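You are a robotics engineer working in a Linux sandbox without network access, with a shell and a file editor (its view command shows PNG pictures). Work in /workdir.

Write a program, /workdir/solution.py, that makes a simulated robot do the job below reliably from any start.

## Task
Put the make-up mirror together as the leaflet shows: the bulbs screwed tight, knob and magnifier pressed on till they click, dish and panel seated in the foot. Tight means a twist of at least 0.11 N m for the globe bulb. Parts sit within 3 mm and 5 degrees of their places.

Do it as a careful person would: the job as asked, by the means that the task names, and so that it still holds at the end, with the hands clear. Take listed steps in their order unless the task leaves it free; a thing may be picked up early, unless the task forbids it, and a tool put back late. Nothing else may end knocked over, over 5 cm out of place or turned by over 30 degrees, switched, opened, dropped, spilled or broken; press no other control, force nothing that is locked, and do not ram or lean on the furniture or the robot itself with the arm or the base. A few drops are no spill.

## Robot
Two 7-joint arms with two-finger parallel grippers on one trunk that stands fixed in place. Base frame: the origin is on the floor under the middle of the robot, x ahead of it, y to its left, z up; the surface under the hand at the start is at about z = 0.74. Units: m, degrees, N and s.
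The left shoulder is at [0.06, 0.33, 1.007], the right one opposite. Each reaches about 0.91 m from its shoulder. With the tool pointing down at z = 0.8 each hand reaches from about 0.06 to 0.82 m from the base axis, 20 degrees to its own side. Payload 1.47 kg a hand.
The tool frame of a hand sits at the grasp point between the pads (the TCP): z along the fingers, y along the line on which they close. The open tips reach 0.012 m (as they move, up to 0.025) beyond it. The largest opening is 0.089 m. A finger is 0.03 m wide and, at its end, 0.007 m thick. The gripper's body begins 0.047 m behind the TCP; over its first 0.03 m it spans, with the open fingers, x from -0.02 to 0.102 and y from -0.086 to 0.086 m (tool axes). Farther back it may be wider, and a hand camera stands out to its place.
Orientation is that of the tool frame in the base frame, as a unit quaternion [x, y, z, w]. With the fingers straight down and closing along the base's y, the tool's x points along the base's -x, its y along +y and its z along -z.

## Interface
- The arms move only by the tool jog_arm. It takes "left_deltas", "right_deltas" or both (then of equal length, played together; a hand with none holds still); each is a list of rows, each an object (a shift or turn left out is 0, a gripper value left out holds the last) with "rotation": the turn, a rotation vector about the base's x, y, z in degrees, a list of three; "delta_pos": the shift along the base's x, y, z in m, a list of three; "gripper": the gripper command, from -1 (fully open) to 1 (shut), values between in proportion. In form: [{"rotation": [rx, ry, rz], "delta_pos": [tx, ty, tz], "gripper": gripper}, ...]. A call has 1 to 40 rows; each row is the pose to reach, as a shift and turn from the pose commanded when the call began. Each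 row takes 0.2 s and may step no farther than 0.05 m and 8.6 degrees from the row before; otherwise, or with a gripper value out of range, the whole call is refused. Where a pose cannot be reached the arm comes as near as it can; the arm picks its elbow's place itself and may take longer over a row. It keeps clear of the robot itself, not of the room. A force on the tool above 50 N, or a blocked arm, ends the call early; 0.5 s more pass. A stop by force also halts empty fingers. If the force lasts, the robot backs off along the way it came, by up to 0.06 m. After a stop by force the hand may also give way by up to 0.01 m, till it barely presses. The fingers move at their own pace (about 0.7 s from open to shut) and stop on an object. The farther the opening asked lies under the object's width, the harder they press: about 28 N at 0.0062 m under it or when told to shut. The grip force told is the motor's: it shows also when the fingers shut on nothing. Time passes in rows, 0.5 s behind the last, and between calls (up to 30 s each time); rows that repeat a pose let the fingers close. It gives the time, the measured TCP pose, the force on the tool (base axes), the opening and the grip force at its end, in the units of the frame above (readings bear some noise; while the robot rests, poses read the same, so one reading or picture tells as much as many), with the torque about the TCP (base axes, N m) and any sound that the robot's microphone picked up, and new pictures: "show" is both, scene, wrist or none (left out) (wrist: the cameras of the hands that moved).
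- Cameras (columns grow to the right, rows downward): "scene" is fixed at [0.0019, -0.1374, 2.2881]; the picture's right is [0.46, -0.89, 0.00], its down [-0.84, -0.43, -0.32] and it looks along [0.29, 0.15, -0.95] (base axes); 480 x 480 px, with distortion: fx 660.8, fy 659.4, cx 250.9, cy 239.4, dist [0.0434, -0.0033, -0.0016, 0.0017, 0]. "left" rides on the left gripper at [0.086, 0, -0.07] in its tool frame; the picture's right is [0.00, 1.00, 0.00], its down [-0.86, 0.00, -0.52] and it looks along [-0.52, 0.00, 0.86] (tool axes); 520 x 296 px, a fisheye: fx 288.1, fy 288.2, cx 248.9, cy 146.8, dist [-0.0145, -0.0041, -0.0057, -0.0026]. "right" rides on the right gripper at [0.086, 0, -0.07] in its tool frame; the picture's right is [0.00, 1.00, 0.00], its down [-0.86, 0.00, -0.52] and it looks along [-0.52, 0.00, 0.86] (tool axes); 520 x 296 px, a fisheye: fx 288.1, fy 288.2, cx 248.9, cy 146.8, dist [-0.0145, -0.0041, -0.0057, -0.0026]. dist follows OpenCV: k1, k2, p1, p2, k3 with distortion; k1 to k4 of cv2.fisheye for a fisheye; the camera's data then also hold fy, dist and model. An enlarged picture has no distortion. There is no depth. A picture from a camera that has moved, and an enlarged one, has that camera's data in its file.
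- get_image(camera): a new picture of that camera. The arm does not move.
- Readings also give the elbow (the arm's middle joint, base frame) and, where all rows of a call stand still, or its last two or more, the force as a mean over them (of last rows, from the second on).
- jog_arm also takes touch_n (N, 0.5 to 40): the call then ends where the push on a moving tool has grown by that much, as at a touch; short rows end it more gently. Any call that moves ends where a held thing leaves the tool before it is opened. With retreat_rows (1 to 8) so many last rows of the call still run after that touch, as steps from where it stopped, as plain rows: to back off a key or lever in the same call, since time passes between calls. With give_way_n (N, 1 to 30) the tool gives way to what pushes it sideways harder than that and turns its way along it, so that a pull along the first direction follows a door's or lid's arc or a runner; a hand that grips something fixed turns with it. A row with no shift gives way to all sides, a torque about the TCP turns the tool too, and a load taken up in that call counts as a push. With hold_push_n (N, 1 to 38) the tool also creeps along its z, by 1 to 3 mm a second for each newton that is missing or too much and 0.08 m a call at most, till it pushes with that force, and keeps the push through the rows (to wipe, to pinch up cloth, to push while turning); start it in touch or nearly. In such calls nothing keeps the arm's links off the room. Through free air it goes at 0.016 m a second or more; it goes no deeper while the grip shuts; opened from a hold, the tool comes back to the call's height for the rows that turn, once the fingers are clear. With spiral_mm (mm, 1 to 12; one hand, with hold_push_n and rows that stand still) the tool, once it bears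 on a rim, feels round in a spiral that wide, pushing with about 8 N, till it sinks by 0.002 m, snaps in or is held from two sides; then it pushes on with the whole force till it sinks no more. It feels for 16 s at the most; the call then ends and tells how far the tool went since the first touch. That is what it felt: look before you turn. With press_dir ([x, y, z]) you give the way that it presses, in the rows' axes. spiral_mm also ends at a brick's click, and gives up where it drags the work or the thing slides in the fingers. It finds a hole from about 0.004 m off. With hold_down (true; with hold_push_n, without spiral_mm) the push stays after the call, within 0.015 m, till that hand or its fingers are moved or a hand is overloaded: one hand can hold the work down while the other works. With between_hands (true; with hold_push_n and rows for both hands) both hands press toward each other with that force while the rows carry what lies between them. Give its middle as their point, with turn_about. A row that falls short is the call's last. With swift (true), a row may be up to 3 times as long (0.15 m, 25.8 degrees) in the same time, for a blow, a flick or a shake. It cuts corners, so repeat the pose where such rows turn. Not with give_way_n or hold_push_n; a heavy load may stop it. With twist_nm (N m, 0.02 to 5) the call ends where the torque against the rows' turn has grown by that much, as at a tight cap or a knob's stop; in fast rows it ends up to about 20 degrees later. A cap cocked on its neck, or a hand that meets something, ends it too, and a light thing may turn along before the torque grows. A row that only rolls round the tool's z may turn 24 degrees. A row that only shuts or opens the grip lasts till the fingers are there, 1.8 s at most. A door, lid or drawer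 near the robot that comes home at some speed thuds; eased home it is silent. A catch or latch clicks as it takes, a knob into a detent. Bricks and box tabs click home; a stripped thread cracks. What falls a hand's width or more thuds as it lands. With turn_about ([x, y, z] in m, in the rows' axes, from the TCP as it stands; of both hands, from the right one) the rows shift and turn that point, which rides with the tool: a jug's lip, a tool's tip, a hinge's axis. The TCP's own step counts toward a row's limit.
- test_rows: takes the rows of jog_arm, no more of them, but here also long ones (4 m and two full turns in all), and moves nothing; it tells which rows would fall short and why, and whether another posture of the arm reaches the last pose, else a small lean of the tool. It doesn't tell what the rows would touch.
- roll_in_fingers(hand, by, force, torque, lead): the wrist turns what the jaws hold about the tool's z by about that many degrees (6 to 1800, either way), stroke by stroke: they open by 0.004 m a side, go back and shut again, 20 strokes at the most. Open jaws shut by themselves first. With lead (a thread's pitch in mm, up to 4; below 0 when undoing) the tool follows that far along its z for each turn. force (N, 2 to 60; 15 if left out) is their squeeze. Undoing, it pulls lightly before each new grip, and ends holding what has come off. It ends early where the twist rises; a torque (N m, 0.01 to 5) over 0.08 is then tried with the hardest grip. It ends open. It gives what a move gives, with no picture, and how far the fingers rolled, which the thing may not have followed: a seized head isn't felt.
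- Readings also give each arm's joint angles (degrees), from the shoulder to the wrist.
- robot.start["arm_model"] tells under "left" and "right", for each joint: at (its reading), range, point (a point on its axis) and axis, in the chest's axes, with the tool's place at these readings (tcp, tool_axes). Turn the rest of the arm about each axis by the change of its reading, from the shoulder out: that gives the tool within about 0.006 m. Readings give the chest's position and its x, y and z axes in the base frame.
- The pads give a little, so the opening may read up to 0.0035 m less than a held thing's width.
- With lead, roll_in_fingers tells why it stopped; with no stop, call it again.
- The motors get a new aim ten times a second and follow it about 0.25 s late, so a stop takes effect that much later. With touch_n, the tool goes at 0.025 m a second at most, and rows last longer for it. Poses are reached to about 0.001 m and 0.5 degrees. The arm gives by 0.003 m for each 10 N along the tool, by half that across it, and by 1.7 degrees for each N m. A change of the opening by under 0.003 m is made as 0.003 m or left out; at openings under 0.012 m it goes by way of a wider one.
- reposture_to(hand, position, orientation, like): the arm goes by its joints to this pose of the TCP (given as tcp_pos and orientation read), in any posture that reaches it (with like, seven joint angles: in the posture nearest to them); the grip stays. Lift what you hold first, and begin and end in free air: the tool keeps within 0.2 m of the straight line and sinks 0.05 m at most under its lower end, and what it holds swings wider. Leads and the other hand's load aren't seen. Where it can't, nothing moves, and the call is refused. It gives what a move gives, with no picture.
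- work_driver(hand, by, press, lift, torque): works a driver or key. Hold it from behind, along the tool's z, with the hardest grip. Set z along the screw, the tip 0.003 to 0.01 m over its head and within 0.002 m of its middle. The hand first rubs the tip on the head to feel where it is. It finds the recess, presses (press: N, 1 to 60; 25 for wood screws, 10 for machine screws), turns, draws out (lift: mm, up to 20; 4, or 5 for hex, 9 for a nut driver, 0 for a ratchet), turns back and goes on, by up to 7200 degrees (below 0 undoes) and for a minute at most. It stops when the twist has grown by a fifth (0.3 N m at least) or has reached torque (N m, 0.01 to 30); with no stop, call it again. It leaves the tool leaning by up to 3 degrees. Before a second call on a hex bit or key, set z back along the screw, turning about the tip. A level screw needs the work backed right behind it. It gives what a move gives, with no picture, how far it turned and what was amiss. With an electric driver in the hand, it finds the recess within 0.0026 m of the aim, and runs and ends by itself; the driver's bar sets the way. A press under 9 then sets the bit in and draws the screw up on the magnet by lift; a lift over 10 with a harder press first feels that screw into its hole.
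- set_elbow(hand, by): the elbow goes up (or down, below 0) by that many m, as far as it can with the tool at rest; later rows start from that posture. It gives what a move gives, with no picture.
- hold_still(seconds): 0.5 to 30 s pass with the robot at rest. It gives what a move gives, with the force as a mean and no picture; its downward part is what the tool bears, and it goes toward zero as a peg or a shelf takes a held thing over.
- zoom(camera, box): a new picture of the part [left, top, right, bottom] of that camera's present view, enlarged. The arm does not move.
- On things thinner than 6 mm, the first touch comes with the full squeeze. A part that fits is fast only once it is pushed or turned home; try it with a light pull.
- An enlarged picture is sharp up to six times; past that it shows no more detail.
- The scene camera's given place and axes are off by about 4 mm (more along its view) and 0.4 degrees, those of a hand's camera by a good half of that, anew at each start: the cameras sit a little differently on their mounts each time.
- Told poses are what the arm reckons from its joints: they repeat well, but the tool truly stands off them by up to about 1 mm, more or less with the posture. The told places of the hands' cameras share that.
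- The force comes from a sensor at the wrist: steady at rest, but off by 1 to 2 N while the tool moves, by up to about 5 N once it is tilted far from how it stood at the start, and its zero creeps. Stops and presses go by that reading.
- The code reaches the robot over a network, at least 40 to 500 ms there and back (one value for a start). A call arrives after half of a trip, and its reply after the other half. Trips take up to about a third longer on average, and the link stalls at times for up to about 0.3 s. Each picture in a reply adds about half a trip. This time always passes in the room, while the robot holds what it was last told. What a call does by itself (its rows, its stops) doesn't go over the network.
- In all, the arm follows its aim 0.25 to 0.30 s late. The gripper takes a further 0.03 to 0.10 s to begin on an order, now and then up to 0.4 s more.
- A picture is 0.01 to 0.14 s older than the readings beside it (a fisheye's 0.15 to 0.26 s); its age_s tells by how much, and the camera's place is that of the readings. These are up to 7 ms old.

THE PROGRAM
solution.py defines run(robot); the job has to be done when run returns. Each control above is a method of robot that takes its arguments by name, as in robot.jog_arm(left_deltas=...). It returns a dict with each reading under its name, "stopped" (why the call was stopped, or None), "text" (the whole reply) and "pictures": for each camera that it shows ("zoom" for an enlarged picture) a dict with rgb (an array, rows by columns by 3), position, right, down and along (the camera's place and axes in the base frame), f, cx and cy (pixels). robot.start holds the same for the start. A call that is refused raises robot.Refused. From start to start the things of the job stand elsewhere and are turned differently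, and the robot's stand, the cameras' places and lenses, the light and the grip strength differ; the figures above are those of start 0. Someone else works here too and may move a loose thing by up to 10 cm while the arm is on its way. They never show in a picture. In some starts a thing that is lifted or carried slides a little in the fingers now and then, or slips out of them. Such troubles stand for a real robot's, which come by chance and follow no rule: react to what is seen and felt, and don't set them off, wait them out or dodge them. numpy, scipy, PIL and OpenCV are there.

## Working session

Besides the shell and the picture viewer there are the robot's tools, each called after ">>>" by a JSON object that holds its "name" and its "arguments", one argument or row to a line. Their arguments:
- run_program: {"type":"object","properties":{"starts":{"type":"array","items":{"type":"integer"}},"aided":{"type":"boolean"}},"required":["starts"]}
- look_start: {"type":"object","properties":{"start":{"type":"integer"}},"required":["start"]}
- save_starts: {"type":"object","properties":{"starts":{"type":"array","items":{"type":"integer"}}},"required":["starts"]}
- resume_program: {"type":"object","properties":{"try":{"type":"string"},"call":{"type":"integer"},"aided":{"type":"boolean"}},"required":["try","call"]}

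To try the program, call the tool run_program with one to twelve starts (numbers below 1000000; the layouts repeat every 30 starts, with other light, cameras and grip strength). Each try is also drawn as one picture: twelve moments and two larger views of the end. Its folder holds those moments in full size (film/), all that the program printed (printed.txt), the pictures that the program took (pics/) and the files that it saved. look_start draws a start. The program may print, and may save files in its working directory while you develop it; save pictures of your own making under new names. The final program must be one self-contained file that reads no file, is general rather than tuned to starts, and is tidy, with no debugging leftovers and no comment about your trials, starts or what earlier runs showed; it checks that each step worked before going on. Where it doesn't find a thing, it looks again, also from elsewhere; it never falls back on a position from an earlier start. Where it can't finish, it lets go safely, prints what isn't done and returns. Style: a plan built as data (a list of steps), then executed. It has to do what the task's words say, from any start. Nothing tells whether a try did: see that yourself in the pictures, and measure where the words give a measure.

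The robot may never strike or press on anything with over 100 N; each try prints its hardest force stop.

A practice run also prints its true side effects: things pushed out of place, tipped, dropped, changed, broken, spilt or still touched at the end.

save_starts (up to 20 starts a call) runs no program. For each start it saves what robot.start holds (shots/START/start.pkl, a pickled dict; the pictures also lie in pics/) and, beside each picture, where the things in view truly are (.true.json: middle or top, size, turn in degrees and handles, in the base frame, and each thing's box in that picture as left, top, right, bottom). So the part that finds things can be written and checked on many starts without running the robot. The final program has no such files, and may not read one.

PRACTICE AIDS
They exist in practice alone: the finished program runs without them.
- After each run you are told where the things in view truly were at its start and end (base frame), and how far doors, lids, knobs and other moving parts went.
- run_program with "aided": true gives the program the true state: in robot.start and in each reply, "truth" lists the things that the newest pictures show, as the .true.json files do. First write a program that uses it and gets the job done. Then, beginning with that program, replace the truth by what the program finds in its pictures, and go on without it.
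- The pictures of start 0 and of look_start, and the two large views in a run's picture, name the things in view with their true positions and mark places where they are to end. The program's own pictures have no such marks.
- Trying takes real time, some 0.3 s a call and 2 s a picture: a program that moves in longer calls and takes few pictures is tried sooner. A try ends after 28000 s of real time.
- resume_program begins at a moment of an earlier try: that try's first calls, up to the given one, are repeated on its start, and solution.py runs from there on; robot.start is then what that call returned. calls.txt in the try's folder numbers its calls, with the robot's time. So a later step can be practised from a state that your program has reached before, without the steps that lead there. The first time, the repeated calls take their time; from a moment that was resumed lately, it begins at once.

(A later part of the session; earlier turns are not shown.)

```bash
cd /workdir/dev && cat src/50_room.py src/60_looking.py
```

```text
# ------------------------------------------------------------------------------- the room

ON_SHAFT = Pose(SHAFT + 0.019 * Z)                      # seats in the foot's frame
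IN_RECESS = Pose(RECESS + 0.018 * Z)
IN_SLOT = Pose([0, 0.005, 0.122], axes(-Y, X))
ON_PEG = Pose(PEG + 0.014 * Z)                          # in the panel's frame
THREAD_DOWN = axes(-Z, X)
STANDING = 0.0225                                       # of a globe's middle above the holder


class Thing:
    """A thing in the room. Where a hand or another thing carries it, it goes along with that."""

    def __init__(self, kind):
        self.kind, self.name = kind, kind.name
        self.carrier = self.local = None
        self.lost = True
        self.home = False       # whether it is fast in its place on the mirror
        self.turned = 0.0       # how far a bulb has been screwed in
        self.lay = None         # its pose when it was picked up
        self.snaps = 0          # how many catches had been heard before it was put on

    @property
    def pose(self):
        return self.local if self.carrier is None else self.carrier.pose @ self.local

    def put(self, pose, carrier=None):
        self.local = pose if carrier is None else carrier.pose.inv() @ pose
        self.carrier, self.lost = carrier, False

    def lose(self):
        self.put(self.pose)
        self.lost = True

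    def solids(self, grown=0.0):
        return [] if self.lost else [solid.moved(self.pose, grown) for solid in self.kind.body]

    def corners(self, margin=0.012):
        """The corners of a box round it, for framing a picture."""
        points = self.pose(self.kind.balls()[:, :3])
        margin += 0.015 * (self.kind is BULB)
        return lattice(*zip(points.min(axis=0) - margin, points.max(axis=0) + margin))


class Room:
    """What is known of the table and the things on it, and how to find them in pictures."""

    def __init__(self):
        self.things = [*map(Thing, [TRAY, PANEL, FOOT, LEAFLET, *[BULB] * 6, KNOB, DISH, MAGNIFIER])]
        self.tray, self.panel, self.foot, self.leaflet, *self.bulbs = self.things[:-3]
        self.knob, self.dish, self.magnifier = self.things[-3:]
        self.foam = Thing(FOAM)
        self.wall = -0.5        # the y of the wall on the right

    def missing(self):
        return [thing for thing in self.things if thing.lost]

    def bodies(self, skip=(), grown=0.0):
        return [solid for thing in (*self.things, self.foam) if thing not in skip
                for solid in thing.solids(grown)]

    def solids(self, skip=()):
        """All that an arm has to keep clear of, with allowance for what is not found yet."""
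        back = 0.75 if self.tray.lost else self.tray.pose.p[0] + 0.36
        top = TABLE + 0.058 * any(thing.local is None for thing in self.things)
        fixed = [block((0.2, 1.5), (-1, 1.2), (0, top)), block((back, 2), (-1, 1.2), (0, 2)),
                 block((-0.5, 1.5), (-1.5, self.wall), (0, 2))]
        if self.leaflet.lost:
            fixed.append(block((back - 0.16, 2), (-0.25, 0.45), (0, 1.01)))
        return fixed + self.bodies(skip)

    def clearances(self, thing, poses, skip=()):
        """How near the thing would come to any other at each of these poses."""
        skip = [thing, *skip, *[other for other in self.things if other.carrier is thing]]
        solids, own = self.bodies(skip), thing.kind.balls()
        points = np.vstack([carried(other.pose, other.kind.balls()) for other in self.things
                            if other not in skip and not other.lost])
        return np.array([min(gap(carried(pose, own), solids),
                             gap(carried(pose.inv(), points), thing.kind.body)) for pose in poses])

    def floor_at(self, point):
        """The height of what a small thing would lie on there."""
        column = lattice([point[0]], [point[1]], np.arange(TABLE + 0.0475, TABLE, -0.001))
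        solids = [solid for thing in (self.tray, self.foam, self.foot) for solid in thing.solids()]
        return max([z + 0.0005 for solid in solids for z in column[solid.distance(column) < 0, 2]],
                   default=TABLE)

    def neighbours(self, thing):
        """The small parts that lie loose near a thing, the nearest first."""
        loose = [other for other in (*self.bulbs, self.knob, self.dish, self.magnifier)
                 if not (other is thing or other.lost or other.carrier or self.stands(other))]
        return sorted((other for other in loose if distance(other.pose.p, thing.pose.p) < 0.1),
                      key=lambda other: distance(other.pose.p, thing.pose.p))

    def holes(self):
        """Where the middles of the globes are when bulbs stand in the holder."""
        return self.tray.pose(HOLES + STANDING * Z)

    def stands(self, bulb):
        return np.linalg.norm(self.holes() - bulb.pose.p, axis=1).min() < 0.007

    def set_down(self, kind, pose, view):
        """Slides a guess along the line of sight till it rests on what is under it."""
        ray = pose.p - view.camera.p

        def at(height):
            return pose.shifted(ray * (height - pose.p[2]) / ray[2])

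        if kind is GLOBE:
            standing = at(self.holes()[0, 2])
            if np.linalg.norm(self.holes() - standing.p, axis=1).min() < 0.007:
                return standing
        small = kind.cell < 0.002
        return at((self.floor_at(at(TABLE + 0.004 + kind.height).p) if small else TABLE) + kind.height)

    def identify(self, thing, view, around, span, screens, expected=False):
        """The pose of a thing that lies within span of a place in the view, or None. Where it
        is expected, the hand may hide more of it and shade its colours."""
        kind = GLOBE if thing.kind is BULB else thing.kind
        facing, turns = (-90, 40) if kind is LEAFLET else (0, 30 if kind is TRAY else 180)
        slack = [0.005, 0.005, 0, 0, 0, 5 if kind.period else 0]
        guesses, good = kind.scan(view, flat(around, facing), span, turns, 4, screens), []
        if expected:
            guesses.append(flat(thing.pose.p, azimuth_of(thing.pose.x)))
        for guess in guesses:
            found = fit(kind, self.set_down(kind, guess, view), [view], slack, 0.003, screens)
            colours = kind.colour_match(view, found.pose, screens)
            colours += expected * 5 * max(0.0, found.match - kind.least[0])
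            if (found.seen > (0.3 if expected else 0.55) and found.match > kind.least[0]
                    and colours > kind.least[1]):
                good.append(found)
        if not good:
            return None
        pose = max(good, key=lambda found: found.evidence).pose
        return Pose(pose.p, THREAD_DOWN) if kind is GLOBE else pose

    def orient(self, bulb, before, views, screens):
        """Finds which way the thread of a lying bulb points; before is how it was last seen."""
        slack = [0.003, 0.003, 0.008 if len(views) > 1 else 0, 0, 0, 0]
        middle = fit(GLOBE, Pose(bulb.pose.p), views, slack, 0.003, screens).pose.p
        guesses = [Pose(middle, before)]
        for rise in (0, -19, -50, -85):
            if middle[2] + 0.0325 * heading(0, rise)[2] > self.floor_at(middle) - 0.003:
                around = [Pose(middle, axes(heading(azimuth, rise), heading(azimuth + 90)))
                          for azimuth in range(0, 360, 12)]
                around.sort(key=lambda pose: -sum(BULB.colour_match(view, pose) for view in views))
                guesses += around[:5]
        slack = [0.002, 0.002, 0.002, 8, 8, 0]
        found = max((fit(BULB, guess, views, slack, 0.002, screens) for guess in guesses),
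                    key=lambda found: found.evidence)
        bulb.put(Pose(middle, found.pose.R))

    def find_wall(self, view):
        """The table ends at the wall on the right: sees how far its wood goes."""
        xs, ys = self.tray.pose.p[0] + np.linspace(-0.1, 0.1, 21), np.arange(-0.44, -0.7, -0.005)
        grid = lattice(xs, ys, [TABLE])
        wood = COLOURS["wood"](*view.colours(grid.reshape(len(xs), len(ys), 3), 0.003))
        wood = (wood * view.shows(grid).reshape(wood.shape)).mean(axis=0) > 0.4
        self.wall = min(self.wall, ys[np.argmin(wood)] + 0.012)

# -------------------------------------------------------------------------------- looking

VIEWPOINTS = [      # the hand, where its camera goes and what it looks at
    ("left", (0.33, 0.36), (0.44, 0.36)), ("right", (0.33, -0.2), (0.45, -0.2)),
    ("left", (0.38, 0.24), (0.64, 0.14)), ("right", (0.48, -0.2), (0.58, -0.22)),
    ("right", (0.36, 0.04), (0.48, 0.08)), ("right", (0.25, -0.26), (0.3, -0.3)),
    ("left", (0.45, 0.4), (0.58, 0.36)), ("right", (0.5, -0.05), (0.7, 0.0)),
    ("right", (0.45, -0.3), (0.62, -0.38)), ("right", (0.27, 0.0), (0.3, 0.08))]
EYE_LEVEL = 1.16


class Job:
    """The two arms, the room and how far the work has come."""

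    def __init__(self, robot):
        self.room = Room()
        self.left, self.right = (Arm(robot, side, self.room) for side in ("left", "right"))
        self.left.other, self.right.other = self.right, self.left
        self.work_place = None      # where the foot is to stand
        self.steadied = False       # whether the left hand holds the mirror by its top
        self.unloaded = None        # the force that this hand read before it took hold
        self.in_socket = {}         # the bulb that each socket has taken
        reach = self.right.chain.link_balls(self.right.q)
        self.room.wall = min(self.room.wall, (reach[:, 1] - reach[:, 3]).min() - 0.012)

    def screens(self, arm, thing):
        """What may stand between this arm's camera and the thing."""
        carried_along = [other for other in self.room.things if other.carrier is thing]
        low = [self.room.foam, self.room.tray]
        return (self.room.bodies([thing, *low, *carried_along], 0.002) + arm.other.solids()
                + [solid for other in carried_along for solid in other.solids(0.001)])

    def look(self, arm, thing, earlier=()):
        """Finds a lying thing again in an enlarged picture of where it should be."""
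        view, screens = arm.view(thing.corners()), self.screens(arm, thing)
        pose = self.room.identify(thing, view, thing.pose.p, 0.012, screens, expected=True)
        if pose is None:
            thing.lose()
            raise Trouble(f"the {thing.name} is not where it was")
        if thing.kind.period:
            turns = np.arange(0, 360, thing.kind.period)
            pose = min((pose @ flat((0, 0, 0), by) for by in turns),
                       key=lambda option: angle_between(option.x, thing.pose.x))
        before = thing.pose.R
        thing.put(pose)
        if thing.kind is BULB and not self.room.stands(thing):
            self.room.orient(thing, before, [*earlier, view], screens)
        return view

    def sight(self, arm, thing, views, slack, drifts=()):
        """The best fit of a thing that is held or mounted: where it is thought to be, unless a
        wider search, also from places to which it may have drifted, matches clearly better."""
        screens = self.screens(arm, thing)
        close = fit(thing.kind, thing.pose, views, slack, 0.001, screens)
        wide = max((fit(thing.kind, guess, views, slack, max(slack[:3]), screens)
                    for guess in (thing.pose, *drifts)), key=lambda found: found.evidence)
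        return wide if wide.match > close.match + 0.04 else close

    def measure(self, arm, thing, views, slack, drifts=()):
        """Corrects the pose of a thing that is held or mounted, from pictures."""
        found = self.sight(arm, thing, views, slack, drifts)
        if found.match < 0.5:
            raise Trouble(f"the {thing.name} is not seen clearly")
        thing.put(found.pose, thing.carrier)

    def confirm(self, arm, thing):
        """Makes sure that a part sits where it has been put."""
        found = self.sight(arm, thing, [arm.view(thing.corners())], [0.003, 0.003, 0.001, 1, 1, 2])
        if found.match < 0.45 or distance(found.pose.p, thing.pose.p) > 0.004:
            thing.lose()
            raise Trouble(f"the {thing.name} does not sit in its place")

    def check_hand(self, arm):
        """Makes sure that the hand still holds its thing, and sees how that sits in it."""
        thing = arm.held
        if not arm.holds():
            raise Trouble(f"the {thing.name} has left the fingers")
        pose, across = thing.pose, arm.pose.y
        drifts = [pose.shifted(-by * Z) for by in (0.005, 0.01)]
        drifts += [pose.turned(across, by, pose.p) for by in (-12, 12)]
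        slack = [0.003, 0.003, 0.003, 4, 4, 2 * bool(thing.kind.period)]
        self.measure(arm, thing, [arm.view(thing.corners())], slack, drifts)


def search(job):
    """Looks from one place after another till nothing is missing."""
    room = job.room
    near = [("left" if thing is room.panel else "right", thing.pose.p[:2] - [0.1, 0], thing.pose.p[:2])
            for thing in room.missing() if thing.local]
    for side, place, target in near + VIEWPOINTS:
        arm = getattr(job, side)
        if not room.missing() or side == "left" and (job.steadied or arm.held):
            continue
        if abs(place[1] - arm.other.pose.p[1]) < 0.36 and not (job.steadied or arm.other.held):
            arm.other.park()
        try:
            arm.aim_camera(np.array([*target, TABLE]),
                           [(30 * np.hypot(x, y), np.array([place[0] + x, place[1] + y, EYE_LEVEL]))
                            for x, y in ((0, 0), (-0.08, 0), (0, -0.1), (0, 0.1), (-0.1, -0.15))])
        except NoRoom:
            continue
        if arm.wood is None:
            arm.calibrate()
            arm.wood = arm.view().wood
        view = arm.view()
        if arm is job.right and not room.tray.lost:
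            room.tray.put(room.identify(room.tray, view, room.tray.pose.p, 0.1, job.screens(arm, room.tray))
                          or room.tray.pose)
        take_stock(job, arm, view, target)
        if arm is job.right and not room.tray.lost:
            room.find_wall(view)
    if room.missing():
        raise Trouble("not found: " + ", ".join(thing.name for thing in room.missing()))


def look_over(job, thing):
    """Looks at a lying part from aside, and at what lies round it, since bulbs roll."""
    arm, middle = job.right, thing.pose.p
    across = azimuth_of(thing.pose.z) + 90 if thing.kind is BULB else 180
    arm.aim_camera(middle, [(abs(off) / 40 + (rise - 55) / 15 * (thing.kind is BULB),
                             middle + 0.24 * heading(across + side + off, rise))
                            for side, off, rise in product((0, 180), (0, 35, -35), (55, 75))],
                   range(0, 360, 45))
    whole = arm.view()
    for other in job.room.neighbours(thing):
        if whole.shows(other.corners(0)).mean() > 0.7:
            with suppress(Trouble):
                job.look(arm, other)
    take_stock(job, arm, whole, middle[:2])
    if job.room.missing():
        raise Trouble(f"the {job.room.missing()[0].name} is not where it was")
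    return job.look(arm, thing)


def take_stock(job, arm, view, target):
    """Finds as many of the missing things as show in a picture."""
    room, absent = job.room, set()
    for thing in room.missing():
        small = thing.kind.cell < 0.002
        if thing.kind in absent or small and (room.tray.lost or arm is job.left):
            continue
        around = [*target, TABLE + thing.kind.height + 0.012 * (thing.kind is BULB)]
        span = (0.42, 0.3) if thing is room.leaflet else (0.25, 0.32)
        pose = room.identify(thing, view, around, span, job.screens(arm, thing))
        if pose is None:
            absent.add(thing.kind)
            continue
        thing.put(pose)
        if small and not (thing.kind is BULB and room.stands(thing)):
            try:
                job.look(arm, thing)
            except Trouble:
                absent.add(thing.kind)
    if room.foam.lost and not room.panel.lost:
        room.foam.put(room.panel.pose)
```

```bash
cd /workdir/dev && cat src/70_handling.py; cat src/90_plan.py
```

```text
# ------------------------------------------------------------------------------- handling

WIDTHS = {KNOB: 0.025, DISH: 0.034, MAGNIFIER: 0.052, BULB: 0.033}


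def corrected(job, arm, target, pose, earlier=()):
    """Looks at the target once more and returns the pose, planned for it, as it has to be now."""
    planned = target.pose
    job.look(arm, target, earlier)
    now, is_round = target.pose, not target.kind.period
    if distance(planned.p, now.p) > 0.005 or np.linalg.norm(planned.turn_to(now)) > (15 if is_round else 4):
        raise Trouble(f"the {target.name} lies otherwise than it did")
    return pose.shifted(now.p - planned.p) if is_round else now @ planned.inv() @ pose


def reach(arm, goal, thing):
    """Feels its way to the goal, on which nothing is to be met."""
    arm.aim = arm.pose
    if arm.touch(goal.p - arm.pose.p, 5) and distance(goal.p, arm.pose.p) > 0.002:
        raise Trouble(f"the fingers met something on their way to the {thing.name}")


def close_on(arm, thing, near, grip, width):
    """Goes on from the near pose to the grip and takes hold of the thing there."""
    arm.settle_at(grip.shifted(near))
    reach(arm, grip, thing)
    try:
        arm.grip(width)
    except Trouble:
        thing.lose()
        raise
    thing.lay = thing.pose
    arm.take_over(thing)


def take(job, thing, grips, earlier=()):
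    """Picks a small part up with the right hand, in the best of the ways that grips offers."""
    arm = job.right
    widths = [WIDTHS[thing.kind]] + [0.052] * (thing.kind is DISH)
    for width, spare in product(widths, (0.014, 0.007)):
        try:
            _, near, grip = arm.go(grips(job, thing, width), width + spare, [thing])
        except NoRoom:
            continue
        reach(arm, near, thing)
        close_on(arm, thing, near.p - grip.p, corrected(job, arm, thing, grip, earlier), width)
        arm.shift(0.02 * Z, step=0.01)
        return arm.withdraw()
    raise NoRoom(f"there is no room to grip the {thing.name}")


def fetch(job, thing, grips):
    """Picks a small part up; lays its neighbours aside first if they leave no room."""
    earlier = [] if job.room.stands(thing) else [look_over(job, thing)]
    for neighbour in job.room.neighbours(thing):
        try:
            return take(job, thing, grips, earlier)
        except NoRoom:
            with suppress(NoRoom):
                take(job, neighbour, steep_grips if neighbour.kind is BULB else flat_grips)
        if job.right.held:
            lay_down(job)
    take(job, thing, grips, earlier)


def lay_down(job):
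    """Lays what the right hand holds on a free part of the table, tilted as it lay; a bulb with
    room for the hand behind its globe."""
    arm, room, thing = job.right, job.room, job.right.held
    job.check_hand(arm)
    places = [Pose([*room.tray.pose.p[:2] + (x, y), TABLE + thing.kind.height + 0.001],
                   turn(Z, by) @ thing.lay.R)
              for x, y, by in product(np.arange(-0.06, 0.22, 0.03), np.arange(-0.26, 0.02, 0.03),
                                      range(0, 360, 45))]
    options = []
    for place, free in zip(places, room.clearances(thing, places)):
        grip = place @ thing.local.inv()
        later = [leaning_grip(place, max(20, angle_between(place.z, -Z) - 36), 1, 0.006)]
        if free > 0.012 and place.p[1] > room.wall + 0.1:
            options.append((100 * max(0.0, 0.045 - free),
                            [grip.shifted(0.04 * Z), *later * (thing.kind is BULB), grip]))
    grip = arm.go(options)[-1]
    arm.settle_at(grip.shifted(0.006 * Z))
    arm.touch(-0.009 * Z, 2.5, step=0.001)
    arm.release()
    arm.withdraw()


def way_in(grip, back=None):
    """The poses by which a grip is reached: to look from, to feel on from, and the grip."""
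    back = -grip.z if back is None else back
    return [grip.shifted(0.065 * back), grip.shifted(0.03 * back), grip]


def flat_grips(job, thing, width):
    """Grips from above, the deeper and the more central the better."""
    if thing.kind is DISH:
        azimuths = azimuth_of(thing.pose.x) + np.array([0, 180]) + 90 * (width > 0.04)
    else:
        azimuths = range(0, 360, 15)
    deepest = {KNOB: 0.0125, DISH: 0.014, MAGNIFIER: 0.0105}[thing.kind]
    for azimuth, less, aside, across in product(azimuths, (0, 0.003, 0.0055),
                                                (0, 0.005, -0.005, 0.01, -0.01), (0, 0.002, -0.002)):
        offset = Pose([aside, across, deepest - less - fingertip(width)])
        yield (400 * less + 4e4 * aside ** 2 + 800 * abs(across),
               way_in(Pose(thing.pose.p, axes(-Z, heading(azimuth))) @ offset))


def upright_grips(job, bulb, width):
    """Grips of a standing bulb along its axis, or leaning a little where it is cramped."""
    for azimuth, lean in product(range(0, 360, 15), (0, 7, -7, 14, -14)):
        R = turn(heading(azimuth + 90), lean) @ axes(-Z, heading(azimuth))
        yield 0.3 * abs(lean), way_in(Pose(bulb.pose.p, R) @ Pose(-GLOBE_IN_HAND))


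def leaning_grip(bulb, lean, side, low, swing=0, roll=0):
    """A grip of a lying bulb from behind its globe, near the lower corner of the pads."""
    azimuth = azimuth_of(bulb.z)
    R = (turn(Z, swing) @ turn(heading(azimuth), roll)
         @ axes(heading(azimuth, lean - 90), side * heading(azimuth, lean)))
    return Pose(bulb.p, R) @ Pose([side * low, 0, -0.014 - low / 2])


def into_holder(room, in_hand):
    """The ways to stand a bulb that sits so in the hand into a free hole of the holder."""
    taken = [bulb.pose.p for bulb in room.bulbs if not bulb.carrier]
    for hole, azimuth in product(room.holes(), range(0, 360, 30)):
        if all(distance(hole, middle) > 0.02 for middle in taken):
            grip = Pose(hole + 0.003 * Z, axes(-Z, heading(azimuth))) @ in_hand.inv()
            near_mirror = max(0.0, 0.1 - gap(balls_at(hole), room.panel.solids(), 0.1))
            yield 40 * near_mirror, [grip.shifted(0.04 * Z), grip.shifted(-0.02 * grip.z), grip]


def leaning_grips(job, bulb, width):
    """Grips of a lying bulb from which it can be stood into the holder."""
    tilt = angle_between(bulb.pose.z, -Z)
    for off_axis, side in ((0, 1), (20, 1), (30, 1), (38, 1), (45, 1), (20, -1), (40, -1),
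                           (50, -1), (58, -1), (66, -1)):
        lean = tilt - off_axis
        if not -10 < lean < (62 if side > 0 else 43):
            continue
        for low in (0.003, 0.006, 0.009):
            in_hand = leaning_grip(bulb.pose, lean, side, low).inv() @ bulb.pose
            hand = hand_balls(width + 0.007)
            if not any(gap(carried(poses[-1], hand), job.room.solids([bulb])) > 0.0015
                       for _, poses in into_holder(job.room, in_hand)):
                continue
            for swing, roll in product((0, 13, -13), (0, 15, -15)):
                grip = leaning_grip(bulb.pose, lean, side, low, swing, roll)
                cost = 0.04 * off_axis + (side < 0) + 0.05 * (abs(swing) + abs(roll)) + 150 * low
                yield cost, way_in(grip, unit(Z - grip.z))


def steep_grips(job, bulb, width):
    """Steep grips of a lying bulb, only good for laying it down elsewhere."""
    for lean, side, low, swing, roll in product((0, 15, -15, -30), (1, -1), (0.003, 0.009),
                                                (0, 13, -13), (0, 15, -15)):
        grip = leaning_grip(bulb.pose, lean, side, low, swing, roll)
        yield 0.03 * (abs(lean) + abs(swing) + abs(roll)) + 100 * low, way_in(grip)


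def stand_up(job, bulb):
    """Moves a lying bulb into the holder, where it can be gripped along its axis."""
    arm, tray = job.right, job.room.tray
    if arm.held is not bulb:
        try:
            take(job, bulb, leaning_grips, [look_over(job, bulb)])
        except NoRoom:
            fetch(job, bulb, steep_grips)
            return lay_down(job)
    job.check_hand(arm)
    _, behind, grip = arm.go(into_holder(job.room, bulb.local))
    seat = tray.pose.inv() @ grip @ bulb.local
    job.measure(arm, tray, [arm.view()], [0.004, 0.004, 0, 0, 0, 2])
    job.check_hand(arm)
    if insert(arm, tray.pose @ seat, -Z, 0.007, 2.5) > 0.003:
        raise Trouble("the bulb does not go into the holder")
    arm.release(by=0.007)
    arm.line(behind, step=0.01)
    arm.withdraw()
    bulb.put(Pose(tray.pose(seat.p - 0.003 * Z), THREAD_DOWN))


def insert(arm, seat, way, lead, force):
    """Feeds what the hand holds into a seat whose mouth lies lead before it, and feels round
    for the mouth if it sticks there. Returns by how much it stays short of the seat."""
    def short():
        return (seat.p - arm.held.pose.p) @ way

    arm.settle_at((seat @ arm.held.local.inv()).shifted(-(lead + 0.004) * way))
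    arm.touch((lead + 0.007) * way, force, step=0.001 + lead / 30)
    if short() > 0.003:
        arm.touch((short() + 0.003) * way, force + 3, step=0.001)
    if short() > lead - 0.003:
        arm.push(9, rows=3, spiral_mm=4, press_dir=way.tolist())
    return short()

# ------------------------------------------------------------------------------- the plan

@dataclass
class Step:
    name: str
    action: callable
    arguments: tuple = ()


PLAN = [
    Step("find the parts", search),
    Step("stand the foot facing the robot", place_foot),
    Step("put the knob on its shaft", put_on_foot, ("knob", ON_SHAFT, 0.008, 0.002)),
    Step("press the knob till it clicks", press_home, ("knob",)),
    Step("seat the dish", put_on_foot, ("dish", IN_RECESS, 0.006, 0.0)),
    Step("seat the panel", seat_panel),
    Step("steady the mirror", steady),
    *[Step(f"screw in bulb {i + 1}", fit_bulb, (socket,)) for i, socket in enumerate((2, 5, 1, 4, 0, 3))],
    Step("put the magnifier on its peg", put_on_peg),
    Step("press the magnifier till it clicks", press_home, ("magnifier",)),
    Step("take the hands away", clear_hands)]
ATTEMPTS = 8


def free_hands(job):
    """Notes what has left the fingers, and brings the hands back into free air."""
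    job.right.rest()
    for arm in (job.right, job.left)[:2 - job.steadied]:
        if arm.held and not arm.holds():
            arm.held.lose()
            arm.held = None
        if not arm.held and arm.holds():
            arm.release()
        arm.withdraw()


def put_down(job):
    if job.right.held is job.room.foot:
        set_foot_down(job, job.room.foot.pose)
    if job.right.held:
        lay_down(job)
    if job.left.held:
        lay_panel_back(job)


def recover(job):
    """After a trouble: frees the hands and looks for what is missing or may have moved."""
    free_hands(job)
    search(job)
    if job.steadied and not job.right.held:
        steady(job)


def attempt(job, step):
    for trial in range(ATTEMPTS):
        try:
            if trial:
                recover(job)
            step.action(job, *step.arguments)
            return True
        except Trouble as trouble:
            print(f"{step.name}: {trouble}")
    return False


def give_up(job):
    """Puts down whatever the hands hold and takes them away."""
    for action in (free_hands, put_down, clear_hands):
        with suppress(Trouble):
            action(job)


def run(robot):
    job = Job(robot)
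    for number, step in enumerate(PLAN):
        if not attempt(job, step):
            give_up(job)
            print("Not done: " + "; ".join(step.name for step in PLAN[number:-1]))
            return
    print("The mirror is put together.")
```

```bash
cd /workdir/dev && cat src/80_steps.py
```

```text
# ------------------------------------------------------------------------------- the steps

FOOT_GRIP = 0.0645      # from the slot to the front face
GLOBE_IN_HAND = np.array([0, 0, 0.015])
AT_MOUTH = 0.03         # how far a globe is from the panel where its thread begins
PITCH = 0.0025
TIGHT = 0.19            # N m; the task asks for 0.11


def bulb_grip(panel, socket, roll=0.0, turned=0.0):
    """The hand on the axis of a bulb in its socket; at no roll the camera is on top."""
    globe = panel(socket + (AT_MOUTH - PITCH * turned / 360) * Z)
    return Pose(globe, turn(-panel.z, roll) @ axes(-panel.z, Z)) @ Pose(-GLOBE_IN_HAND)


def find_work_place(job):
    """A free place where the mirror faces the robot and the right hand reaches every socket."""
    room, hand = job.room, hand_balls(0.04)
    nearest = max(0.42, room.tray.pose.p[0] - 0.055)
    places = [flat([x, y, TABLE + FOOT.height], yaw) for x, y, yaw in product(
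        np.arange(nearest, 0.67, 0.015), np.arange(-0.1, 0.26, 0.008), (-90, -80, -70, -60))]
    staying = [room.tray, room.foam, room.leaflet, room.magnifier]
    staying += [bulb for bulb in room.bulbs if not room.stands(bulb)]
    staying = [solid for thing in staying for solid in thing.solids()]
    rated = []
    for place, free in zip(places, room.clearances(room.foot, places)):
        panel = place @ IN_SLOT
        if free > 0.01 and distance(place(RECESS)[:2], job.right.chain.points[0, :2]) < 0.695:
            lowest = [min(gap(carried(bulb_grip(panel, socket, roll), hand), staying, 0.02)
                          for roll in (-90, -60, -30, 0)) for socket in SOCKETS[[0, 3]]]
            behind = gap(carried(place, FOOT.balls()), room.leaflet.solids(), 0.04)
            holder = gap(carried(panel.inv(), balls_at(room.holes())), PANEL.body, 0.1)
            rated.append((100 * max(0.0, 0.02 - free) + 150 * (0.04 - sum(lowest))
                          + 70 * (0.04 - behind) + 80 * (0.1 - holder) + 4 * abs(place.p[0] - 0.5)
                          + 0.01 * (azimuth_of(place.x) + 90), place))
    best, tried = (np.inf, None), []
    for cost, place in sorted(rated, key=lambda option: option[0]):
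        if len(tried) < 30 and all(distance(place.p, other.p) > 0.025
                                   or angle_between(place.x, other.x) > 15 for other in tried):
            tried.append(place)
            for socket in SOCKETS[[0, 3, 2]]:
                if cost < best[0]:
                    grips = [bulb_grip(place @ IN_SLOT, socket, roll) for roll in (-100, -55, -10)]
                    cost += job.right.posture([grips[0].shifted(-0.04 * grips[0].z), *grips],
                                              [room.foot, room.panel, *room.bulbs])[0] / 2
            best = min(best, (cost, place), key=lambda option: option[0])
    if best[1] is None:
        raise Trouble("there is no free place to build the mirror")
    return best[1]


def foot_paths(job):
    """Ways for the foot to its work place, as low as clears all else, each with its cost."""
    start, goal = job.room.foot.pose, job.work_place
    least = start.turn_to(goal)[2]
    for height, by in product((0.014, 0.03, 0.067), (least, least - 360 * np.sign(least))):
        shares = np.linspace(0, 1, 4 + int(abs(by) / 12))
        path = [flat([*(start.p + share * (goal.p - start.p))[:2], goal.p[2] + height],
                     azimuth_of(start.x) + share * by) for share in shares]
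        if job.room.clearances(job.room.foot, path).min() > 0.007:
            yield 30 * height + abs(by) / 90, path + [goal]


def set_foot_down(job, place):
    arm, foot = job.right, job.room.foot
    place = flat([*place.p[:2], TABLE + FOOT.height], azimuth_of(place.x))
    arm.line(place.shifted(0.006 * Z) @ foot.local.inv(), step=0.006)
    arm.touch(-0.011 * Z, 8, step=0.001)
    arm.way_out = arm.pose.shifted(0.08 * Z)
    arm.release(by=0.006)
    foot.put(place)
    arm.withdraw()


def place_foot(job):
    """Stands the foot where the mirror is built, by one finger in its slot."""
    arm, foot = job.right, job.room.foot
    if arm.held is not foot:
        job.left.park()
        job.work_place = find_work_place(job)
        in_foot = [Pose([0, -0.02475, fingertip(FOOT_GRIP) - 0.009], axes(-Z, side * X))
                   for side in (1, -1)]

        grip = arm.go([(cost, way_in(foot.pose @ grip) + [pose @ grip for pose in path])
                       for (cost, path), grip in product(foot_paths(job), in_foot)],
                      FOOT_GRIP + 0.006, [foot])[2]
        grip = corrected(job, arm, foot, grip)
        reach(arm, grip.shifted(0.02 * Z), foot)
        close_on(arm, foot, 0.02 * Z, corrected(job, arm, foot, grip), FOOT_GRIP)
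    paths = [[pose @ foot.local.inv() for pose in path]
             for _, path in sorted(foot_paths(job), key=lambda option: option[0])]
    poses = next(filter(arm.can_follow, paths), None)
    if poses is None:
        raise Trouble("there is no clear way for the foot")
    arm.way_out = None
    arm.line(poses[0], step=0.006)
    arm.play([(a.toward(b, share), None) for a, b in zip(poses, poses[1:-1])
              for share in np.linspace(0, 1, 4 + int(distance(a.p, b.p) / 0.02))[1:]])
    set_foot_down(job, job.work_place)
    arm.rest()
    job.look(arm, foot)
    if distance(foot.pose.p, job.work_place.p) > 0.008:
        raise Trouble("the foot is not at its work place")


def put_on_foot(job, name, seat, lead, rest):
    """Lowers the knob onto its shaft or the dish into its recess."""
    arm, foot, thing = job.right, job.room.foot, getattr(job.room, name)
    if arm.held is not thing:
        fetch(job, thing, flat_grips)
    job.check_hand(arm)
    grips = [foot.pose @ seat @ flat((0, 0, 0), by) @ thing.local.inv()
             for by in range(0, 360, thing.kind.period or 30)]
    _, grip = arm.go([(0, [grip.shifted(0.035 * Z), grip]) for grip in grips])
    goal = corrected(job, arm, foot, grip) @ thing.local
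    job.check_hand(arm)
    thing.snaps = arm.snaps
    if insert(arm, goal, -Z, lead, 4) > rest + 0.0025:
        raise Trouble(f"the {name} does not go into its place")
    arm.release(foot)
    thing.put(goal.shifted(rest * Z), foot)
    arm.withdraw()
    arm.rest()
    job.confirm(arm, thing)


def press_home(job, name):
    """Presses on a part with the shut fingertips, harder and harder, till it clicks."""
    arm, thing = job.right, getattr(job.room, name)
    face = thing.pose
    if arm.snaps == thing.snaps:
        tips = [Pose(face((fingertip(0) + 0.004) * Z), face.R @ axes(-Z, heading(azimuth)))
                for azimuth in range(0, 360, 30)]
        _, near = arm.go([(0, [pose.shifted(0.025 * face.z), pose]) for pose in tips], 0, [thing])
        if job.steadied:
            bear_down(job, 35)
        arm.settle_at(near)
        if not arm.touch(-0.014 * face.z, 3, step=0.001):
            raise Trouble(f"the {name} is not under the fingers")
        for force in (18, 25, 31, 35, 38):
            if arm.snaps == thing.snaps:
                arm.push(force)
        arm.withdraw()
    if arm.snaps == thing.snaps:
        raise Trouble(f"the {name} does not click")
    thing.home = True


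def hook(panel, tilt, slant, opening):
    """The left hand at the panel's left edge, slanting down, with that edge raised by tilt."""
    edge = np.array([0.07, 0.04, -0.018]) + 0.18 * heading(180, tilt)
    R = axes(heading(0, -slant), Y)
    up = heading(0, 90 - slant)
    return panel @ Pose(edge + up * opening / 2 + (0.035 - fingertip(opening)) * R[:, 2], R)


def raising(lying):
    """The poses and openings with which a finger under the panel's edge raises that edge."""
    return [(hook(lying, tilt, slant, opening), opening) for tilt, slant, opening in (
        (0, 35, 0.054), (3, 33, 0.054), (6, 27, 0.054), (9, 21, 0.054), (13, 15, 0.054),
        (13, 15, 0.044), (13, 15, 0.034), (13, 15, 0.024), (13, 15, 0.018))]


def way_up(lying):
    """The hand's way under the lying panel, and on with it till it is upright."""
    under = hook(lying, 0, 35, 0.054).shifted(-0.001 * Z)
    lifted = hook(lying, 0, 0, 0.018).shifted(0.24 * Z)
    return [under.shifted(0.07 * Z - 0.07 * under.z), under.shifted(-0.05 * under.z), under,
            lifted.shifted(-0.17 * Z), *[lifted.turned(lifted.z, by, lifted.p) for by in (0, 45, 90)]]


def lift_panel(job):
    """Gets one finger under the panel's edge, raises that edge, grips it and stands the panel up."""
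    arm, panel = job.left, job.room.panel
    job.right.park()
    arm.aim_camera(panel.pose.p, [(0, panel.pose.p + 0.3 * heading(180, 75))])
    job.look(arm, panel)
    arm.go([(0, way_up(panel.pose))], 0.054, [panel, job.room.foam])
    job.measure(arm, panel, [arm.view()], [0.004, 0.004, 0, 0, 0, 2])
    _, near, under, low, lifted, _, upright = way_up(panel.pose)
    arm.line(near)
    if arm.touch(under.p - arm.pose.p, 5) and distance(under.p, arm.pose.p) > 0.005:
        raise Trouble("the finger does not get under the panel")
    for pose, opening in raising(panel.pose)[1:]:
        arm.line(pose, step=0.004, swing=3, opening=opening)
    arm.grip(0.018)
    panel.lay = panel.pose
    arm.take_over(panel)
    panel.local, arm.way_out = hook(Pose(), 0, 0, 0.018).inv(), None
    arm.line(low, step=0.005, swing=3)
    arm.line(lifted, step=0.02)
    arm.line(upright, swing=6)


def lay_panel_back(job):
    arm, panel = job.left, job.room.panel
    hover, near, _, low, lifted, _, _ = way_up(panel.lay)
    arm.go([(0, [lifted, low])])
    arm.line(low, step=0.015)
    for pose, opening in raising(panel.lay)[::-1]:
        arm.line(pose, step=0.004, swing=3, opening=opening)
    arm.held, arm.way_out = None, hover
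    panel.put(panel.lay)
    arm.line(near, step=0.01)
    arm.withdraw()


def watch(job, target, azimuths):
    """A picture of the mirror by the right camera, from the front and a little above."""
    foot = job.room.foot.pose
    job.right.aim_camera(target, [(0.3 * i + abs(rise - 32) / 15 + abs(far - 0.3) * 20,
                                   target + far * heading(azimuth_of(-foot.y) + azimuth, rise))
                                  for (i, azimuth), rise, far
                                  in product(enumerate(azimuths), (32, 45), (0.3, 0.25))])
    return job.right.view(foot(lattice(both(0.12), both(0.06), [-0.02, 0.15])))


def seat_panel(job):
    arm, panel, foot = job.left, job.room.panel, job.room.foot
    if arm.held is not panel:
        lift_panel(job)
    if not arm.holds():
        raise Trouble("the panel has left the fingers")
    grip = foot.pose @ IN_SLOT @ panel.local.inv()
    arm.go([(0, [grip.shifted(0.05 * Z), grip])], skip=[foot])
    views = [watch(job, foot.pose(0.05 * Z), azimuths) for azimuths in ((10, 20, 30), (55, 45, 65))]
    job.measure(job.right, foot, views, [0.004, 0.004, 0.001, 0, 0, 2])
    job.measure(job.right, panel, views, [0.01, 0.01, 0.004, 3, 3, 5])
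    arm.settle_at((foot.pose @ IN_SLOT @ panel.local.inv()).shifted(0.034 * Z), step=0.01, swing=3)
    job.measure(job.right, panel, [job.right.view(foot.pose(lattice(both(0.12), both(0.06), [-0.02, 0.15])))],
                [0.002, 0.002, 0, 0, 0, 1])
    if insert(arm, foot.pose @ IN_SLOT, -Z, 0.026, 6) > 0.003:
        raise Trouble("the panel does not go into its slot")
    arm.way_out = arm.pose.shifted(-0.06 * arm.pose.z)
    arm.release(by=0.02)
    arm.withdraw()
    panel.put(foot.pose @ IN_SLOT)
    foot.put(foot.pose, panel)


def steady(job):
    """The left hand takes the mirror by its top and presses it lightly into the foot."""
    arm, panel = job.left, job.room.panel
    if not job.steadied:
        grip = panel.pose @ Pose([0, 0.108, -0.009], axes(-Y, -X))
        hover, grip = arm.go([(0, [grip.shifted(0.07 * Z), grip])], 0.045, [panel])
        if arm.touch(grip.p - arm.pose.p, 5):
            raise Trouble("the fingers met something on their way to the panel's top")
        job.unloaded = arm.force
        arm.grip(0.018)
        job.steadied = True
    bear_down(job, 6)
    views = [watch(job, panel.pose(-0.03 * Y), azimuths) for azimuths in ((50, 40, 60), (10, 20, 30))]
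    job.measure(job.right, panel, views, [0.003, 0.002, 0.003, 2, 2, 1],
                [panel.pose.shifted(-by * panel.pose.z) for by in (0.007, 0.014, 0.021)])


def bear_down(job, force):
    """The left hand presses the mirror straight down with that force."""
    arm = job.left
    for _ in range(10):
        missing = job.unloaded + force * Z - arm.force
        if np.linalg.norm(missing) < 2.5:
            break
        arm.shift(-np.clip(missing / 2500, -0.004, 0.004))


def start_bulb(job, socket):
    """Brings the bulb in hand to a socket and turns it till a light pull shows that it holds."""
    arm, panel = job.right, job.room.panel
    bulb = arm.held
    job.check_hand(arm)

    def options():
        for roll in range(0, 360, 15):
            grips = [bulb_grip(panel.pose, socket, roll + more) @ Pose(GLOBE_IN_HAND) @ bulb.local.inv()
                     for more in (0, 45, 90)]
            yield 1 - grips[1].x[2], [grips[0].shifted(0.025 * panel.pose.z), *grips]

    _, grip, _, _ = arm.go(options())
    mouth = panel.pose.inv() @ grip @ bulb.local
    job.measure(arm, panel, [arm.view(panel.pose(socket + lattice(both(0.05), both(0.05), [0])))],
                [0.003, 0.003, 0.0005, 0, 0, 0])
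    job.check_hand(arm)
    inward, grip = -panel.pose.z, panel.pose @ mouth @ bulb.local.inv()
    for trial in range(3):
        arm.settle_at(grip.shifted(-0.006 * inward))
        free = arm.force @ inward
        if not arm.touch(0.012 * inward, 2.5, step=0.0007):
            raise Trouble("the bulb meets no socket")
        if trial:
            arm.push(8, rows=3, spiral_mm=3, press_dir=inward.tolist())
        arm.shift(0.0015 * inward)
        arm.line(arm.aim.turned(inward, 90, bulb.pose.p).shifted(0.0006 * inward), swing=6)
        engaged = arm.pose
        arm.line(engaged.shifted(-0.003 * inward), step=0.001)
        if arm.force @ inward - free > 2.5:
            arm.line(engaged)
            arm.release(panel, by=0.007)
            bulb.turned = 90.0
            return bulb
        arm.line(arm.aim.turned(inward, -90, bulb.pose.p), swing=6)
    raise Trouble("the bulb's thread does not take")


def stroke_range(job, bulb, socket):
    """The rolls between which the hand can turn at this socket."""
    arm, panel = job.right, job.room.panel.pose
    now = bulb_grip(panel, socket).turn_to(arm.pose) @ -panel.z
    hand, solids = hand_balls(0.04), arm.obstacles([bulb])
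    ends = []
    for way in (-5, 5):
        by = 0
        while abs(np.degrees(arm.q[6]) + by + way) < 170 and min(
                gap(carried(bulb_grip(panel, socket, now + by + way, turned), hand), solids)
                for turned in (0, 1080)) > 0.003:
            by += way
        ends.append(now + by)
    low, high = ends
    if high - low < 35:
        raise NoRoom("the hand has no room to turn the bulb")
    low = np.clip(now - 90, low, max(low, high - 175))
    return now, low, min(high, low + 175)


def tighten(job, bulb, socket):
    """Screws a started bulb in, stroke by stroke, till the twist shows that it is tight."""
    arm, panel = job.right, job.room.panel.pose
    inward = -panel.z

    def grip(roll):
        return bulb_grip(panel, socket, roll, min(bulb.turned, 1080))

    if distance(arm.pose.p, grip(0).p) > 0.015:
        arm.go([(0, [grip(roll).shifted(-0.04 * inward), grip(roll), grip(roll + 60)])
                for roll in range(-150, 91, 30)], 0.04, [bulb])
    roll, low, high = stroke_range(job, bulb, socket)
    arm.way_out = grip(roll).shifted(-0.05 * inward)
    while bulb.turned < 1600:
        arm.line(grip(roll))
        arm.play([(arm.aim.turned(arm.aim.z, by, arm.aim.p), None)
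                  for by in np.linspace(0, low - roll, 2 + int(abs(low - roll) / 20))[1:]])
        arm.grip(WIDTHS[BULB])
        slack, begin = arm.torque @ inward, arm.q[6]
        slow = bulb.turned + high - low > 750
        goal = bulb_grip(panel, socket, high - 10, min(bulb.turned + high - low, 1080))
        reply = arm.line(goal, swing=3 if slow else 8, twist_nm=0.08 if slow else 0.15)
        for _ in range(5 * bool(reply["stopped"])):
            if slack - arm.torque @ inward < TIGHT:
                arm.line(arm.aim.turned(inward, 2, arm.aim.p))
        twist, by = slack - arm.torque @ inward, np.degrees(arm.q[6] - begin)
        bulb.turned, roll = bulb.turned + by, low + by
        arm.open(0.04)
        arm.way_out = grip(roll).shifted(-0.05 * inward)
        if twist >= TIGHT:
            arm.withdraw()
            bulb.put(bulb_grip(panel, socket, 0, 1080) @ Pose(GLOBE_IN_HAND), job.room.panel)
            bulb.home = True
            return
    raise Trouble("the bulb does not get tight")


def fit_bulb(job, number):
    arm, room, socket = job.right, job.room, SOCKETS[number]
    while number not in job.in_socket:
        bulb = arm.held or min((bulb for bulb in room.bulbs if not bulb.carrier),
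                               key=lambda bulb: (not room.stands(bulb), -bulb.pose.p[1]))
        if not arm.held and room.stands(bulb):
            fetch(job, bulb, upright_grips)
        elif not arm.held or angle_between(bulb.local.z, Z) > 18:
            stand_up(job, bulb)
        else:
            job.in_socket[number] = start_bulb(job, socket)
    tighten(job, job.in_socket[number], socket)


def put_on_peg(job):
    arm, panel, thing = job.right, job.room.panel, job.room.magnifier
    if arm.held is not thing:
        fetch(job, thing, flat_grips)
    job.check_hand(arm)
    grips = [panel.pose @ ON_PEG @ flat((0, 0, 0), by) @ thing.local.inv() for by in range(0, 360, 5)]
    _, grip = arm.go([(1 - grip.x[2], [grip.shifted(0.045 * panel.pose.z), grip]) for grip in grips])
    seat = panel.pose.inv() @ grip @ thing.local
    job.measure(arm, panel, [arm.view()], [0.003, 0.003, 0.0005, 0, 0, 0])
    job.check_hand(arm)
    bear_down(job, 22)
    thing.snaps = arm.snaps
    if insert(arm, panel.pose @ seat, -panel.pose.z, 0.007, 4) > 0.0045:
        raise Trouble("the magnifier does not go onto its peg")
    arm.push(15)
    arm.release(panel, by=0.007)
    arm.withdraw()


def clear_hands(job):
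    job.right.withdraw()
    job.right.park()
    if job.steadied:
        bear_down(job, 3)
        job.left.release(by=0.025)
        job.left.way_out, job.steadied = job.left.pose.shifted(0.07 * Z), False
    job.left.withdraw()
    job.left.park()
```

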